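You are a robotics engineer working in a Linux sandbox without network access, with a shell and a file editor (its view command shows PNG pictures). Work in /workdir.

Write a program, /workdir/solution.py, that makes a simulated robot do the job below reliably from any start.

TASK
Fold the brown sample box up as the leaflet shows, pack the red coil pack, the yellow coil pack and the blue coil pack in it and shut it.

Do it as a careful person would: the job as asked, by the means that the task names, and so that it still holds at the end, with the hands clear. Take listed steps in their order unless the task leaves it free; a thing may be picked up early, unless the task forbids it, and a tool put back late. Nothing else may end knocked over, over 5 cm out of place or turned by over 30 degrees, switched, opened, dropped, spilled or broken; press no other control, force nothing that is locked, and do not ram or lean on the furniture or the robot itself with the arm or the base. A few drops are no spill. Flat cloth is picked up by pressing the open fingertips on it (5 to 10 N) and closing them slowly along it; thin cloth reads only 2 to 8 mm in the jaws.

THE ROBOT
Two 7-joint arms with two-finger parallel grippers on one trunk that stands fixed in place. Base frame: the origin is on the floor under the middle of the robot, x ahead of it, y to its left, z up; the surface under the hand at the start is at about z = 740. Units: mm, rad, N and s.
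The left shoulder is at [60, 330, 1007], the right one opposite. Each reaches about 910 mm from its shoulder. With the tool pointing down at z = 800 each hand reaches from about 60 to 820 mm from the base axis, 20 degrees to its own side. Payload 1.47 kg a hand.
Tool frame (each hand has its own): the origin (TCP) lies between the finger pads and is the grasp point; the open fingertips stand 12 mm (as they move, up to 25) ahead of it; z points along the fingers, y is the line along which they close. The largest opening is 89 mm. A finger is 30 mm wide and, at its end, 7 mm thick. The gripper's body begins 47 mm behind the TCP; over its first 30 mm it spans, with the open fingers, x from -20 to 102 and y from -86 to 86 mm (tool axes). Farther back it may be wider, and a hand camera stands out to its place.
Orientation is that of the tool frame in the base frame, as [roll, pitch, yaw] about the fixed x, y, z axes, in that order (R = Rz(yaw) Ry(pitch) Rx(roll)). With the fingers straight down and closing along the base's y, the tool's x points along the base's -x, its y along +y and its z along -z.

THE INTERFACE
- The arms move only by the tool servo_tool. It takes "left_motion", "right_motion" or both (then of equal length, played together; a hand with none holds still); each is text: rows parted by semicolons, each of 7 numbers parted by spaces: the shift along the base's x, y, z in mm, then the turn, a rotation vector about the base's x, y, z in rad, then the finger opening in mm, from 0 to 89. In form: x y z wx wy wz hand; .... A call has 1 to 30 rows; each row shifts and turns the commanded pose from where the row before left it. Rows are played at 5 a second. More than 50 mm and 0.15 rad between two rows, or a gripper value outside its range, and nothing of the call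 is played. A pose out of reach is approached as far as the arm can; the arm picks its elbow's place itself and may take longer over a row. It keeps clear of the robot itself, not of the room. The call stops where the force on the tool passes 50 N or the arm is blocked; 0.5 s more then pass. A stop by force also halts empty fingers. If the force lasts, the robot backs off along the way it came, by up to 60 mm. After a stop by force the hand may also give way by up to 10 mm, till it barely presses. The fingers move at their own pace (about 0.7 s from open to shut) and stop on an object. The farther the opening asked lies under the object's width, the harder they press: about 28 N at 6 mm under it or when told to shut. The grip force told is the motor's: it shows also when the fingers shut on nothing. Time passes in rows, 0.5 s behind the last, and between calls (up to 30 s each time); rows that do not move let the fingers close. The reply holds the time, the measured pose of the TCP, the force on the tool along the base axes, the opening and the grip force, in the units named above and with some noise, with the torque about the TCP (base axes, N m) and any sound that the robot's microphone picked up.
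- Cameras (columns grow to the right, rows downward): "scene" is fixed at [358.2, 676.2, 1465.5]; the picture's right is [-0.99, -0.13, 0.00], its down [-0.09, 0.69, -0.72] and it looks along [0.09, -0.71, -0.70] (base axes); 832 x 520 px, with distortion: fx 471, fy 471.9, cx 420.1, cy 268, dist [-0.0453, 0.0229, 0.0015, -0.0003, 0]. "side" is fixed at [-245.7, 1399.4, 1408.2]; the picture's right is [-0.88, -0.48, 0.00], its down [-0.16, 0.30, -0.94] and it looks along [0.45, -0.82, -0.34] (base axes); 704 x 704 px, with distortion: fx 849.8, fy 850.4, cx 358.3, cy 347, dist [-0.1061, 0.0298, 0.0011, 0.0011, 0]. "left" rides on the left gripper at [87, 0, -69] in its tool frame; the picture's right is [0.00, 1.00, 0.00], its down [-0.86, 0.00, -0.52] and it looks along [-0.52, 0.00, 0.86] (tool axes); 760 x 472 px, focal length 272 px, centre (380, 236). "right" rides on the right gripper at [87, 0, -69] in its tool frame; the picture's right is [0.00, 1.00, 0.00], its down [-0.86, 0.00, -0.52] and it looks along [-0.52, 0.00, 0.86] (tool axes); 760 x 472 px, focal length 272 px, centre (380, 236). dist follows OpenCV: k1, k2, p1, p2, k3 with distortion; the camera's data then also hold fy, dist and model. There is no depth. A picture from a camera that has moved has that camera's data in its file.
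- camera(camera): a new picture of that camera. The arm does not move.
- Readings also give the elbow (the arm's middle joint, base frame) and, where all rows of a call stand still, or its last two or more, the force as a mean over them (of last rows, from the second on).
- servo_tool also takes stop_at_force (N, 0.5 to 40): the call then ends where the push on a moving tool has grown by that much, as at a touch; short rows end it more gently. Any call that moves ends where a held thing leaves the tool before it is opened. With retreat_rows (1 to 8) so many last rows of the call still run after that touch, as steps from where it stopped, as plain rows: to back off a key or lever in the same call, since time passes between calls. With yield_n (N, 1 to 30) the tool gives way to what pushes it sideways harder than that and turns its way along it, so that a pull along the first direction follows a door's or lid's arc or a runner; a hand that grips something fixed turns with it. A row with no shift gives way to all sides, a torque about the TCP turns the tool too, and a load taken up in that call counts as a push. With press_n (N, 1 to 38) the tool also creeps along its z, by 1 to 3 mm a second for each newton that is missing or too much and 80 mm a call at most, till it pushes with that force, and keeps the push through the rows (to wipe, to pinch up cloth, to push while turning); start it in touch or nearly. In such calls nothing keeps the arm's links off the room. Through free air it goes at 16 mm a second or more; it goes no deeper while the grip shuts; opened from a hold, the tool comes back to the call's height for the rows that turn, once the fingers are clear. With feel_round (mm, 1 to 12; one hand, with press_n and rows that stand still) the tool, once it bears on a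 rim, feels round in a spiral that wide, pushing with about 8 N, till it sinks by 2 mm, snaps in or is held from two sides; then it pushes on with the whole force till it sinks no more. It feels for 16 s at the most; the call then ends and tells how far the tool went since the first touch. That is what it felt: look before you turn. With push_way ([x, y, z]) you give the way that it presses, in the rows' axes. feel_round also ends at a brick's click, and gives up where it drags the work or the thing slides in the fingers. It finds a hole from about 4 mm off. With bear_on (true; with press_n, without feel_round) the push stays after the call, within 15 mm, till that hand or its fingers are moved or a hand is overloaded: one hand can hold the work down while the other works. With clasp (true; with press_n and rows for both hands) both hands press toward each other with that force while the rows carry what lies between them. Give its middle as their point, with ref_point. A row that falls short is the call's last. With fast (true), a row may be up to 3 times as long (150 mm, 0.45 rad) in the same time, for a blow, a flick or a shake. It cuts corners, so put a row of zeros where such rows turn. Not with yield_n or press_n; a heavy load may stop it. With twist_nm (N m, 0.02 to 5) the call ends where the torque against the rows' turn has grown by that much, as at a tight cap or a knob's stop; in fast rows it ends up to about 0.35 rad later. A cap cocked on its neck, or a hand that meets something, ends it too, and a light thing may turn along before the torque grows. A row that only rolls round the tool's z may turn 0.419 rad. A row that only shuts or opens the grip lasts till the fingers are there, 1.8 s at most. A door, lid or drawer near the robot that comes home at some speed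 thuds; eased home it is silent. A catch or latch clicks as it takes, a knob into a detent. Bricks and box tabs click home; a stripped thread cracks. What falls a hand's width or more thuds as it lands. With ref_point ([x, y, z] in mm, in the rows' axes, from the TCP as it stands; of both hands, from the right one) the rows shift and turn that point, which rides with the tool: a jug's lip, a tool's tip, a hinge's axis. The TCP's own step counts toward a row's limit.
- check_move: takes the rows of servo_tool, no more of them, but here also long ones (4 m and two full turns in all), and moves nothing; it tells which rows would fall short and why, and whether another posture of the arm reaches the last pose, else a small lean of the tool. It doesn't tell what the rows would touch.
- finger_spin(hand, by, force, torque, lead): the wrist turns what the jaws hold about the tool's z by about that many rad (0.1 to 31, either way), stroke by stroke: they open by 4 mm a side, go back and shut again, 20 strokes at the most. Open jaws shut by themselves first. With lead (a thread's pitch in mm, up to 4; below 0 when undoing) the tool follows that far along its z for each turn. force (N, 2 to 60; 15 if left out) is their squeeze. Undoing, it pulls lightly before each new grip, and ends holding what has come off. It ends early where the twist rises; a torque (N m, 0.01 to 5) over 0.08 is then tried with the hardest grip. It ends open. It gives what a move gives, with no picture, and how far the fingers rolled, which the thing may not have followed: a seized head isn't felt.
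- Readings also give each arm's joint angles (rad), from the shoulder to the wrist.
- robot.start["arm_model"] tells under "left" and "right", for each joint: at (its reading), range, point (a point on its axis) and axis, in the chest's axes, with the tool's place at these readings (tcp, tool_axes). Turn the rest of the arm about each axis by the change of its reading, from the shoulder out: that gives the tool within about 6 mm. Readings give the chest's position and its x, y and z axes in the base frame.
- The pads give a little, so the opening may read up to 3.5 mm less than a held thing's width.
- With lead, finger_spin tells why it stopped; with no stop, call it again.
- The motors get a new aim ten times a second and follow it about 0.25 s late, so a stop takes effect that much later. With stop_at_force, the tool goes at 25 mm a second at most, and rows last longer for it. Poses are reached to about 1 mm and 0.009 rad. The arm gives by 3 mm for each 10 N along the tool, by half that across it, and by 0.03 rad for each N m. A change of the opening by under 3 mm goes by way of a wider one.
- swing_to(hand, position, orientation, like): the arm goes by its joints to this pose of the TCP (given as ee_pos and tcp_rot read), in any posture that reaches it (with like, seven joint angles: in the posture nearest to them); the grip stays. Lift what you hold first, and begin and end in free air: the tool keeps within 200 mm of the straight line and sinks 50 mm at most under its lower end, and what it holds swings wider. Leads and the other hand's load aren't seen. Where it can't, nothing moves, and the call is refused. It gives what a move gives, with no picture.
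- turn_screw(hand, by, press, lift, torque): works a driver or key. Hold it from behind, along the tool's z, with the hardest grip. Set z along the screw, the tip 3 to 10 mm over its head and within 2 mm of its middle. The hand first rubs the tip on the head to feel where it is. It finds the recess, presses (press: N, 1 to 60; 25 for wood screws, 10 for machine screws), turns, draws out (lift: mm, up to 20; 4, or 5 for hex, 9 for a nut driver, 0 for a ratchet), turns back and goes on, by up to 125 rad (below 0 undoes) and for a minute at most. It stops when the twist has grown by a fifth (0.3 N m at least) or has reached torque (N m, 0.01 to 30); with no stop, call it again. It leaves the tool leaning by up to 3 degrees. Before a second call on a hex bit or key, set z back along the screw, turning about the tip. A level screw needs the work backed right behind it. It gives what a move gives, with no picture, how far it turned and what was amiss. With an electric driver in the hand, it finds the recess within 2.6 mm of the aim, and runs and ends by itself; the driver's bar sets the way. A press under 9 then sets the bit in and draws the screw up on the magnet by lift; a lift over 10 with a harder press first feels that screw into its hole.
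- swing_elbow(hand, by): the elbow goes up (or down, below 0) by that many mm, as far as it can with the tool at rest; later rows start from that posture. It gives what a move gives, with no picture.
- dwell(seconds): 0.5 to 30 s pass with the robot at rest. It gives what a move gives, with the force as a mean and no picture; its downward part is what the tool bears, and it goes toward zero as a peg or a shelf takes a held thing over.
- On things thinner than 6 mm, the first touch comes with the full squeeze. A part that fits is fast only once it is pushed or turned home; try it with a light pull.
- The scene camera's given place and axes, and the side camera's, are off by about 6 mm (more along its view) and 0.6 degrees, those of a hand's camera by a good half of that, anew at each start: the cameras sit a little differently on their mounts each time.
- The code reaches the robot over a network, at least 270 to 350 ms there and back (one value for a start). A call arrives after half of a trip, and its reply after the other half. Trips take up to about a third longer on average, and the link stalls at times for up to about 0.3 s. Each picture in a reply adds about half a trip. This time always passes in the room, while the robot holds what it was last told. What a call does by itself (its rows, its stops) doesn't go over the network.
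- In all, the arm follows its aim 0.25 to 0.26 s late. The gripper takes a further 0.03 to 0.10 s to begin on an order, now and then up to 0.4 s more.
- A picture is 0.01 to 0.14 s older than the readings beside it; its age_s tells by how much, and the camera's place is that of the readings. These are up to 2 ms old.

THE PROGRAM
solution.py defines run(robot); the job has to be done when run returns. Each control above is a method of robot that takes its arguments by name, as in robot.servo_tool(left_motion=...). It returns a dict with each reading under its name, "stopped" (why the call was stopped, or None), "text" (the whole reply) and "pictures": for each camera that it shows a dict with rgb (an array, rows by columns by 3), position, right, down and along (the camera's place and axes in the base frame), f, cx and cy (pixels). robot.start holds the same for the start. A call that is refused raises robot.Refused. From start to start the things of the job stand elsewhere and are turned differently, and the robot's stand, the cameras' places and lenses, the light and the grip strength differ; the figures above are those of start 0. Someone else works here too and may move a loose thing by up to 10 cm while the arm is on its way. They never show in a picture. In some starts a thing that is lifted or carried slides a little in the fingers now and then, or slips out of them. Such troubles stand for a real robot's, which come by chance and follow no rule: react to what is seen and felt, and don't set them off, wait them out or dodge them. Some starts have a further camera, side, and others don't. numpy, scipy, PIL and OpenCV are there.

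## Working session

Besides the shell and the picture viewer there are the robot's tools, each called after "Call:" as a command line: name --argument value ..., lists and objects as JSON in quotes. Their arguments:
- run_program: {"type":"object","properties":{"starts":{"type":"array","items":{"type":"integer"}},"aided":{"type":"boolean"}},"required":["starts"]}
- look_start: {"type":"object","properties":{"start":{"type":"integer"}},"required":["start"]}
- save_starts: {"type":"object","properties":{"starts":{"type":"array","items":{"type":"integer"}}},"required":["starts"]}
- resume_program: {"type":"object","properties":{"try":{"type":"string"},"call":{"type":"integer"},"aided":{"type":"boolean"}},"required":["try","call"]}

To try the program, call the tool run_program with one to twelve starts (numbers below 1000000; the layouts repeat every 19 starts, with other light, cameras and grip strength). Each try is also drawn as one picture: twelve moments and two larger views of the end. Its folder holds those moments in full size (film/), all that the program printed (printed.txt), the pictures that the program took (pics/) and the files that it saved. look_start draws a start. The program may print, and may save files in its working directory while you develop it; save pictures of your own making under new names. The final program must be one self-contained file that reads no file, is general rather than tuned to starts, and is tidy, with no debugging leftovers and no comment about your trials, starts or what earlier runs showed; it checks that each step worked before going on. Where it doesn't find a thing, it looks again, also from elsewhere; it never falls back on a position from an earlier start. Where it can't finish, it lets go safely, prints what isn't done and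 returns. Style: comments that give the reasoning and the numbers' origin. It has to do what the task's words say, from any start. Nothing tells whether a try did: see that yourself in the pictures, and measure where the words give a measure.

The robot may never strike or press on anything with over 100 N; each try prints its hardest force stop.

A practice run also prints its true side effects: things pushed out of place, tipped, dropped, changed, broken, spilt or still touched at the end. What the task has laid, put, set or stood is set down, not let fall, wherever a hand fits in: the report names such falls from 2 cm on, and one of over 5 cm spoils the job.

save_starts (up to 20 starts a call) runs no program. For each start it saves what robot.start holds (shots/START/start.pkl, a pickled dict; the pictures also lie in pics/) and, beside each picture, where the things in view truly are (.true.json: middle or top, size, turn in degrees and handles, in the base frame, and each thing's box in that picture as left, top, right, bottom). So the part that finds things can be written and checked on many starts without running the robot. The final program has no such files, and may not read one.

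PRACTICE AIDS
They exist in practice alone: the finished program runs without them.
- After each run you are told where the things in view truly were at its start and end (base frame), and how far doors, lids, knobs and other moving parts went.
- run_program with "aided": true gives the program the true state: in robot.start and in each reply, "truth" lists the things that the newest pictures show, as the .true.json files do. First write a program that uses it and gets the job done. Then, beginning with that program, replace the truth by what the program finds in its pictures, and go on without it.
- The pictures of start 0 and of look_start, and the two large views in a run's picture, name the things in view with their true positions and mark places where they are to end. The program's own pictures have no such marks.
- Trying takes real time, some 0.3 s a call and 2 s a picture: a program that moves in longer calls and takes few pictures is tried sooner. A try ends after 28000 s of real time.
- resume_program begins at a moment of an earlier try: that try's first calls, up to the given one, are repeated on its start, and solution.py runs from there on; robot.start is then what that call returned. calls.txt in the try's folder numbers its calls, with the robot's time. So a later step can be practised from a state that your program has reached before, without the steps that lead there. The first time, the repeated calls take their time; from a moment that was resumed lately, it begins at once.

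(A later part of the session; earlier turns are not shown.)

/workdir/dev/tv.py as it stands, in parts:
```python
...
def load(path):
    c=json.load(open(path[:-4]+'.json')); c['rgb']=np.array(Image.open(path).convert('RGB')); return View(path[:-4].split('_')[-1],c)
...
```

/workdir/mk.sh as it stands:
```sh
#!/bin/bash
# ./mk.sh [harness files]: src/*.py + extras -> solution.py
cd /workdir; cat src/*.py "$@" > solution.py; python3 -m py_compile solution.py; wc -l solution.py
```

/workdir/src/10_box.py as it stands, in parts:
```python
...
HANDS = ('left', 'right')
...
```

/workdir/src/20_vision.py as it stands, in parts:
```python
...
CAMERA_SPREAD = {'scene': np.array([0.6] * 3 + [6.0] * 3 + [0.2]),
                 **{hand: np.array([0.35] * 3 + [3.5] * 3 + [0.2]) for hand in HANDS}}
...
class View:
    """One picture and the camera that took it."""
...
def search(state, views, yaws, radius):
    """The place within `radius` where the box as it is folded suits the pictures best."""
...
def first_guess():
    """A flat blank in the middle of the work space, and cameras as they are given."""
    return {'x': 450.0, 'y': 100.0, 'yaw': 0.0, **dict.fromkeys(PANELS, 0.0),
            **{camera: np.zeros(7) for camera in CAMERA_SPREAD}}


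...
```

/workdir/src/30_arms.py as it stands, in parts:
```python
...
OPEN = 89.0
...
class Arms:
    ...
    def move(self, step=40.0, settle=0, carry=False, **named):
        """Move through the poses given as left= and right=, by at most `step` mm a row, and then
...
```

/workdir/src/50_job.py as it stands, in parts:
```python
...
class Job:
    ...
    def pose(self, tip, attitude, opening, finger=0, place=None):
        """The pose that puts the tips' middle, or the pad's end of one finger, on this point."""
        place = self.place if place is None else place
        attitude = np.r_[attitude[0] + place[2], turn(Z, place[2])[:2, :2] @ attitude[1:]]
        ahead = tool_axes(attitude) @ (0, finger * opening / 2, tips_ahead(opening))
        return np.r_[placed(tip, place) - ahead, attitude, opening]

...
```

View /workdir/start0/pics/000_scene.png

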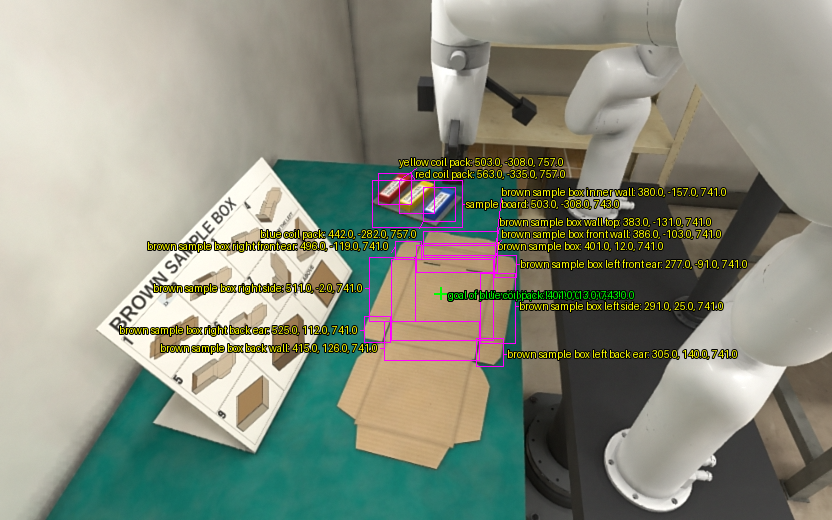

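```bash
cd /workdir; cat dev/tv.py; python3 - <<'E'
import json,glob
f=sorted(glob.glob('shots/0/pics/*scene.true.json'))[0]
d=json.load(open(f))
for t in (d if isinstance(d,list) else d.get('things',d)):
    print(json.dumps(t)[:330])
E
grep -h "LOOK\|SURVEY" runs/025_start10/log.txt | cut -c1-120 | head -60
```

```text
import sys,json,glob,pickle,time
from PIL import Image
exec(''.join(open(f).read() for f in sorted(glob.glob('/workdir/src/[12]*.py'))))
def load(path):
    c=json.load(open(path[:-4]+'.json')); c['rgb']=np.array(Image.open(path).convert('RGB')); return View(path[:-4].split('_')[-1],c)
def truth(s):
    T={}
    for f in glob.glob(f'/workdir/shots/{s}/pics/*.true.json'):
        for t in json.load(open(f))['things']: T[t['name'].replace('brown sample box','box').replace('box ','')]=t
    return T
def draw(state,v,k=1):
    im=cv2.resize(np.clip(v.rgb,0,255).astype(np.uint8),None,fx=k,fy=k,interpolation=cv2.INTER_CUBIC)
    for p in silhouette(state,v)[2]: cv2.circle(im,tuple(int(x) for x in (p+.5)*k),1,(255,0,255),-1)
    return im
{"name": "brown sample box", "centre": [401.0, 12.0, 741.0], "size": [173.0, 183.0, 3.0], "yaw": -7.0, "tilt": 0, "foot_top_z": [740.0, 743.0], "box": [391, 259, 493, 340]}
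{"name": "red coil pack", "centre": [563.0, -335.0, 757.0], "size": [110.0, 34.0, 22.0], "yaw": 69.0, "tilt": 0, "foot_top_z": [746.0, 768.0], "box": [378, 173, 411, 204]}
{"name": "brown sample box inside", "top": [401.0, 13.0, 743.0], "size": [146.0, 146.0], "yaw": -7.0}
{"name": "yellow coil pack", "centre": [503.0, -308.0, 757.0], "size": [110.0, 34.0, 22.0], "yaw": 64.0, "tilt": 0, "foot_top_z": [746.0, 768.0], "box": [399, 180, 434, 213]}
{"name": "blue coil pack", "centre": [442.0, -282.0, 757.0], "size": [110.0, 34.0, 22.0], "yaw": 68.0, "tilt": 0, "foot_top_z": [746.0, 768.0], "box": [423, 187, 455, 221]}
{"name": "sample board", "centre": [503.0, -308.0, 743.0], "size": [135.0, 190.0, 6.0], "yaw": 67.0, "tilt": 0, "foot_top_z": [740.0, 746.0], "box": [372, 180, 462, 227]}
{"name": "brown sample box back wall", "centre": [415.0, 126.0, 741.0], "moves": "turns", "axis": [0.99, -0.12, 0.0], "pivot": [412.0, 102.0, 741.0], "now": -0.0, "shut_open": [90.0, 0.0], "box": [384, 321, 479, 360]}
{"name": "brown sample box left side", "centre": [291.0, 25.0, 741.0], "moves": "turns", "axis": [0.12, 0.99, 0.0], "pivot": [315.0, 22.0, 741.0], "now": 0.0, "shut_open": [90.0, 0.0], "box": [480, 273, 515, 343]}
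{"name": "brown sample box right side", "centre": [511.0, -2.0, 741.0], "moves": "turns", "axis": [-0.12, -0.99, 0.0], "pivot": [487.0, 1.0, 741.0], "now": 0.0, "shut_open": [90.0, 0.0], "box": [369, 257, 415, 321]}
{"name": "brown sample box left back ear", "centre": [305.0, 140.0, 741.0], "handles": [[317.0, 159.0, 741.0]], "moves": "turns", "axis": [0.99, -0.12, 0.0], "pivot": [301.0, 113.0, 741.0], "now": 0.0, "shut_open": [90.0, 0.0], "box": [476, 338, 503, 366]}
{"name": "brown sample box front wall", "centre": [386.0, -103.0, 741.0], "moves": "turns", "axis": [-0.99, 0.12, 0.0], "pivot": [389.0, -79.0, 741.0], "now": -0.0, "shut_open": [90.0, 0.0], "box": [416, 245, 497, 272]}
{"name": "brown sample box right back ear", "centre": [525.0, 112.0, 741.0], "handles": [[523.0, 133.0, 741.0]], "moves": "turns", "axis": [0.99, -0.12, 0.0], "pivot": [522.0, 85.0, 741.0], "now": 0.0, "shut_open": [90.0, 0.0], "box": [364, 316, 390, 342]}
{"name": "brown sample box wall top", "centre": [383.0, -131.0, 741.0], "moves": "turns", "axis": [-0.99, 0.12, 0.0], "pivot": [383.0, -127.0, 741.0], "now": -0.0, "shut_open": [90.0, 0.0], "box": [423, 243, 495, 257]}
{"name": "brown sample box left front ear", "centre": [277.0, -91.0, 741.0], "handles": [[283.0, -115.0, 741.0]], "moves": "turns", "axis": [-0.99, 0.12, 0.0], "pivot": [279.0, -62.0, 741.0], "now": -0.0, "shut_open": [90.0, 0.0], "box": [494, 255, 516, 277]}
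{"name": "brown sample box right front ear", "centre": [496.0, -119.0, 741.0], "handles": [[489.0, -141.0, 741.0]], "moves": "turns", "axis": [-0.99, 0.12, 0.0], "pivot": [500.0, -90.0, 741.0], "now": -0.0, "shut_open": [90.0, 0.0], "box": [395, 241, 421, 259]}
{"name": "brown sample box inner wall", "centre": [380.0, -157.0, 741.0], "handles": [[378.0, -173.0, 741.0]], "moves": "turns", "axis": [-0.99, 0.12, 0.0], "pivot": [383.0, -134.0, 741.0], "now": 0.0, "shut_open": [90.0, 0.0], "box": [423, 231, 497, 255]}
SURVEY [549.   44.9  29.4] err u-0.1 v2.3 yaw0.4 [-0.18 -0.51 -0.38  4.62  0.53 10.58  0.12] [ 0.21 -0.43 -0.12  0.22 -0
LOOK 14 t36 lr (548.5 44.7 29.1) (167, 56) err u-0.0 v2.4 yaw0.1  | 
LOOK 27 t62 lr (468.4 128.7 0.0) (373, 47) err u0.3 v2.1 yaw0.0  | 
LOOK 31 t69 rl (467.8 123.9 0.3) (382, 7) err u-0.6 v-2.5 yaw0.3  | 
LOOK 37 t81 r (468.2 123.9 0.3) (237, 4) err u-0.2 v-2.4 yaw0.3 rs=0.6 | 
LOOK 48 t103 r (467.5 123.3 -0.1) (221, 3) err u-0.2 v-2.2 yaw-0.1 rs=23.1 | rs=20
LOOK 58 t132 r (468.0 123.5 -0.1) (190, 5) err u-0.5 v-2.1 yaw-0.1 rs=81.5 rfe=-7.1 rbe=-20.0 | rbe=-7 rfe=-7 rs=81
LOOK 60 t134 r (468.1 123.3 -0.1) (191, 2) err u-0.4 v-2.3 yaw-0.1 ls=0.4 | rbe=-7 rfe=-7 rs=81
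LOOK 71 t155 r (473.3 124.4 1.0) (202, 39) err u-0.5 v-2.3 yaw0.0 ls=21.6 | ls=20 rbe=-7 rfe=-7 rs=81
LOOK 81 t182 r (473.6 124.3 1.1) (185, 2) err u-0.4 v-2.4 yaw0.1 ls=84.3 lfe=-35.9 lbe=-20.0 | lbe=-35 lfe=-35 ls=84 rbe
LOOK 88 t198 r (473.5 124.1 1.1) (191, 2) err u-0.5 v-2.7 yaw0.1 rs=85.0 rfe=90.1 | lbe=-35 lfe=-35 ls=84 rbe=-7 rfe=84 
LOOK 96 t216 r (474.0 124.3 1.1) (167, 2) err u0.0 v-2.4 yaw0.1 ls=89.1 lfe=88.7 | lbe=-35 lfe=84 ls=89 rbe=-7 rfe=84 rs
LOOK 102 t224 rl (471.4 124.6 1.0) (302, 91) err u-0.3 v-2.8 yaw0.0  | lbe=-35 lfe=84 ls=89 rbe=-7 rfe=84 rs=85
LOOK 108 t238 r (473.4 126.2 1.1) (195, 37) err u1.0 v-1.2 yaw0.1 fw=1.4 | lbe=-35 lfe=84 ls=89 rbe=-7 rfe=84 rs=85
LOOK 119 t260 r (474.4 126.8 1.0) (180, 36) err u1.5 v-1.0 yaw0.0 fw=7.1 | fw=6 iw=-1 lbe=-35 lfe=84 ls=89 rbe=-7 rfe=84
LOOK 130 t281 r (474.9 126.7 0.9) (180, 38) err u1.4 v-1.7 yaw-0.1 fw=17.3 | fw=17 lbe=-35 lfe=84 ls=88 rbe=-7 rfe=84 rs
LOOK 139 t304 r (475.8 127.5 0.7) (142, 38) err u2.1 v-0.9 yaw-0.3 fw=47.5 | fw=46 iw=1 lbe=-35 lfe=84 ls=87 rbe=-7 rfe=
LOOK 175 t373 r (472.4 127.1 0.2) (101, 39) err u-1.9 v-0.4 yaw0.2 fw=93.1 | fw=90 iw=102 lbe=-35 lfe=90 ls=90 rbe=-7 rf
LOOK FAILED 185 fw=89 iw=90 lbe=-35 lfe=90 ls=90 rbe=-7 rfe=90 rs=89 wt=89
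LOOK 193 t406 lr (474.7 126.2 0.3) (306, 128) err u1.1 v-1.6 yaw0.3  | fw=89 iw=90 lbe=-35 lfe=90 ls=90 rbe=-7 rfe=90 rs
LOOK 200 t422 l (473.1 128.2 0.4) (173, 0) err u-0.1 v1.1 yaw0.4 lbe=-35.5 rbe=-6.2 | fw=90 iw=91 lbe=-35 lfe=90 ls=90 r
LOOK 208 t442 l (473.4 128.8 0.8) (162, 0) err u0.8 v1.2 yaw0.8 rs=92.2 rbe=86.2 | fw=90 iw=91 lbe=-35 lfe=90 ls=90 rbe=
LOOK 216 t461 l (473.6 128.7 0.7) (147, 0) err u0.9 v1.3 yaw0.7 ls=90.8 lbe=95.0 | fw=90 iw=91 lbe=84 lfe=90 ls=90 rbe=8
LOOK 222 t473 lr (472.2 127.2 0.4) (312, 2) err u-0.3 v0.7 yaw0.4 floor=-0.3 | fw=89 iw=91 lbe=84 lfe=90 ls=90 rbe=83 rf
LOOK 235 t508 lr (472.4 127.6 0.4) (306, 24) err u-0.1 v2.7 yaw0.4 floor=35.8 | bw=37 lbe=86 ls=90 lid=-1 rbe=85 rs=89 w
LOOK 241 t523 l (473.4 127.7 0.6) (263, 0) err u0.6 v2.8 yaw0.6  | bw=37 iw=91 lbe=86 ls=90 lid=-1 rbe=85 rs=89 wt=88
LOOK 247 t535 l (473.1 126.9 0.5) (209, 0) err u0.5 v2.0 yaw0.5 rw=-2.0 | bw=36 iw=91 lbe=85 ls=90 rbe=85 rs=89 wt=88
LOOK 258 t555 l (473.2 126.8 0.6) (208, 0) err u0.4 v0.9 yaw0.6 rw=16.3 | bw=36 iw=91 lbe=85 ls=90 rbe=85 rlw=20 rs=89 w
LOOK 267 t578 l (473.5 127.4 0.6) (133, 0) err u0.5 v1.5 yaw0.6 rw=87.5 | bw=36 iw=91 lbe=85 ls=90 rbe=85 rlw=86 rs=89 w
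LOOK 269 t581 l (473.1 127.4 0.6) (132, 0) err u0.2 v1.5 yaw0.6 lw=-1.4 | bw=36 iw=91 lbe=85 ls=90 rbe=85 rlw=86 rs=89 w
LOOK 279 t600 l (473.5 127.7 0.5) (214, 0) err u0.5 v1.8 yaw0.5 lw=15.2 | bw=36 iw=91 lbe=85 llw=18 ls=90 rbe=85 rlw=86 
LOOK 288 t624 l (473.3 127.6 0.3) (122, 0) err u0.2 v1.7 yaw0.3 lw=90.4 | bw=36 iw=91 lbe=85 llw=89 ls=90 rbe=85 rlw=86 
LOOK 290 t628 l (472.8 128.4 0.4) (148, 0) err u-0.4 v2.5 yaw0.4 flap=-2.4 | bw=36 iw=91 lbe=85 llw=89 ls=90 rbe=85 rlw=
LOOK 300 t647 l (472.7 127.8 0.4) (143, 0) err u-0.6 v1.9 yaw0.4 flap=15.6 | bw=36 iw=91 lbe=85 llw=89 ls=90 lf=20 rbe=8
LOOK 309 t672 l (472.5 126.0 0.4) (121, 0) err u-0.7 v0.1 yaw0.4 flap=103.1 | bw=36 iw=91 lbe=85 llw=89 ls=90 lf=103 rbe
LOOK 318 t687 lr (474.3 125.1 0.5) (168, 13) err u1.3 v-0.7 yaw0.5 floor=35.9 | bw=36 fw=89 iw=91 lbe=85 lfe=90 llw=89 l
LOOK 329 t711 lr (473.1 124.4 0.6) (436, 0) err u-0.2 v0.2 yaw-0.4 floor=0.0 bw=34.1 | bw=35 lbe=85 llw=88 ls=90 lid=-1 
LOOK 342 t735 lr (473.6 121.6 0.6) (183, 75) err u0.4 v-2.6 yaw-0.4  | bw=35 fw=89 iw=92 lbe=85 lfe=90 ls=90 rbe=84 rfe=
LOOK 348 t748 r (473.1 121.8 0.8) (141, 26) err u-0.2 v-2.4 yaw-0.2  | bw=35 fw=89 iw=92 lbe=85 lfe=90 ls=90 lid=-1 rbe=
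LOOK 360 t769 lr (474.2 121.9 0.7) (187, 62) err u0.9 v-2.3 yaw-0.3  | bw=35 fw=89 iw=92 lbe=85 lfe=90 ls=90 lid=-1 rbe=
LOOK 366 t782 r (473.5 122.0 0.8) (135, 6) err u0.1 v-2.2 yaw-0.2  | bw=35 fw=89 iw=92 lbe=85 lfe=90 ls=90 lid=-1 rbe=84
LOOK 377 t800 lr (474.2 121.9 0.8) (161, 65) err u0.9 v-2.3 yaw-0.2  | bw=35 fw=89 iw=92 lbe=85 lfe=90 llw=88 ls=90 rbe=
LOOK 383 t813 r (473.6 122.0 0.7) (137, 29) err u0.2 v-2.2 yaw-0.3  | bw=35 fw=89 iw=92 lbe=85 lfe=90 ls=90 lid=-1 rbe=8
LOOK 386 t817 lr (474.1 122.7 0.7) (322, 27) err u0.8 v-1.2 yaw-0.3 bw=33.0 | bw=35 fw=89 iw=92 lbe=85 lfe=90 ls=90 lf=1
LOOK 406 t879 slr (473.8 125.3 0.9) (365, 148) err u0.0 v-5.7 yaw-0.1 lid=4.8 | fw=89 iw=92 lfe=90 llw=88 ls=90 lid=56 l
LOOK 413 t896 lr (474.7 123.5 0.9) (158, 70) err u1.0 v5.1 yaw-0.1 bw=77.8 | fw=89 iw=92 lfe=90 llw=88 ls=90 lid=56 lf=1
LOOK 430 t936 lr (476.5 101.5 0.9) (169, 47) err u1.0 v-1.4 yaw-0.1 bw=72.4 | fw=89 iw=92 lfe=90 llw=87 ls=90 lid=58 lf=
LOOK 433 t940 lr (476.1 101.3 1.0) (163, 47) err u0.6 v-2.3 yaw0.0 bw=73.1 | fw=89 iw=92 lfe=90 llw=87 ls=90 lid=58 lf=1
LOOK 451 t983 lr (477.0 85.4 0.9) (176, 48) err u1.3 v-1.7 yaw-0.1 bw=72.6 | fw=89 iw=93 lfe=90 llw=87 ls=90 lid=58 lf=1
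LOOK 454 t986 lr (477.0 85.4 0.9) (167, 54) err u1.4 v-1.8 yaw-0.1 bw=72.6 | fw=89 iw=93 lfe=90 llw=87 ls=90 lid=58 lf=1
```

```bash
cd /workdir; ls runs/025_start10/pics | head -40; ls runs/025_start10/pics | wc -l; head -20 runs/025_start10/calls.txt | cut -c1-150; cat runs/025_start10/pics/$(ls runs/025_start10/pics | grep json | sed -n 8p); grep -h SURVEY runs/025*/log.txt
```

```text
000_left.json
000_left.png
000_right.json
000_right.png
000_scene.json
000_scene.png
000_side.json
000_side.png
004_left.json
004_left.png
005_right.json
005_right.png
008_left.json
008_left.png
009_right.json
009_right.png
011_left.json
011_left.png
013_right.json
013_right.png
014_scene.json
014_scene.png
017_left.json
017_left.png
018_right.json
018_right.png
033_left.json
033_left.png
034_right.json
034_right.png
038_right.json
038_right.png
039_left.json
039_left.png
047_right.json
047_right.png
061_right.json
061_right.png
075_right.json
075_right.png
182
1 9.2 s servo_tool
2 11.9 s servo_tool
3 12.2 s camera
4 12.8 s camera
5 16.9 s servo_tool
6 17.3 s camera
7 17.9 s camera
8 21.9 s servo_tool
9 22.3 s camera
10 22.9 s camera
11 23.5 s camera
12 35.8 s servo_tool
13 36.1 s camera
14 36.7 s camera
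15 39.6 s servo_tool
16 41.1 s servo_tool
17 42.6 s servo_tool
18 44.9 s servo_tool
19 47.0 s servo_tool
20 48.6 s servo_tool
{"position": [487.6, -92.8, 980.4], "right": [-0.0032, -1.0, -0.0014], "down": [-0.8532, 0.0021, 0.5216], "along": [-0.5216, 0.0029, -0.8532], "f": 272.3, "cx": 380.0, "cy": 236.0, "age_s": 0.019}SURVEY [400.8  13.1  -7. ] err u-0.2 v1.3 yaw0.0 [ 1.00e-02  5.30e-01 -1.90e-01  2.37e+00 -8.50e-01  1.46e+01  1.00e-01] [-0.06 -0.06  0.21  2.18 -0.13 -0.09  0.32] [ 0.2  -0.64 -0.21 -3.62  4.24  5.19  0.9 ] workable False [408. 152.   0.]
SURVEY [549.   44.9  29.4] err u-0.1 v2.3 yaw0.4 [-0.18 -0.51 -0.38  4.62  0.53 10.58  0.12] [ 0.21 -0.43 -0.12  0.22 -0.68  7.92  0.49] [-0.02 -0.21  0.38 -1.79 -4.35 -3.47  0.79] workable False [468. 128.   0.]
SURVEY [490.6 176.1  13.7] err u-0.4 v1.8 yaw-0.3 [ 0.02 -0.08  0.03  5.45 -1.38  0.97 -0.06] [-0.1  -0.28 -0.01 -0.34 -0.98  1.32  0.36] [ 0.26  0.04  0.26 -1.   -1.61 -4.87  0.55] workable False [414. 136.   0.]
```

```bash
cd /workdir; cat > dev/collect.py <<'E'


import pickle
def run(robot):
    job = Job(robot); arms = job.arms; out = []; T = {}
    def grab(c):
        r = robot.camera(camera=c); p = dict(r['pictures'][c]); p['rgb'] = np.array(p['rgb'], np.uint8); out.append((c, p))
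        for t in r.get('truth', []): T[t['name'].replace('brown sample box', 'box').replace('box ', '')] = t
    views = [View(c, p) for c, p in robot.start['pictures'].items() if c in CAMERA_SPREAD]
    job.box = search(first_guess(), views, np.arange(-180, 180, 4.0), 400)
    middle = (400, np.clip(job.box['y'], 0, 250), 0)
    for yaw, height, vl, vr in ((-90, 260, 230, -130), (0, 160, 230, -130), (90, 220, 230, -130), (90, 110, 330, 30), (0, 110, 300, 0), (-90, 110, 200, -100)):
        arms.move(settle=3, **{hand: job.pose((0, v, height), (yaw, 0, 0), OPEN, place=middle) for hand, v in (('left', vl), ('right', vr))})
        for h in HANDS: grab(h)
    grab('scene')
    pickle.dump((out, T), open('views.pkl', 'wb'))
E
./mk.sh dev/collect.py
```

```text
1362 solution.py
```

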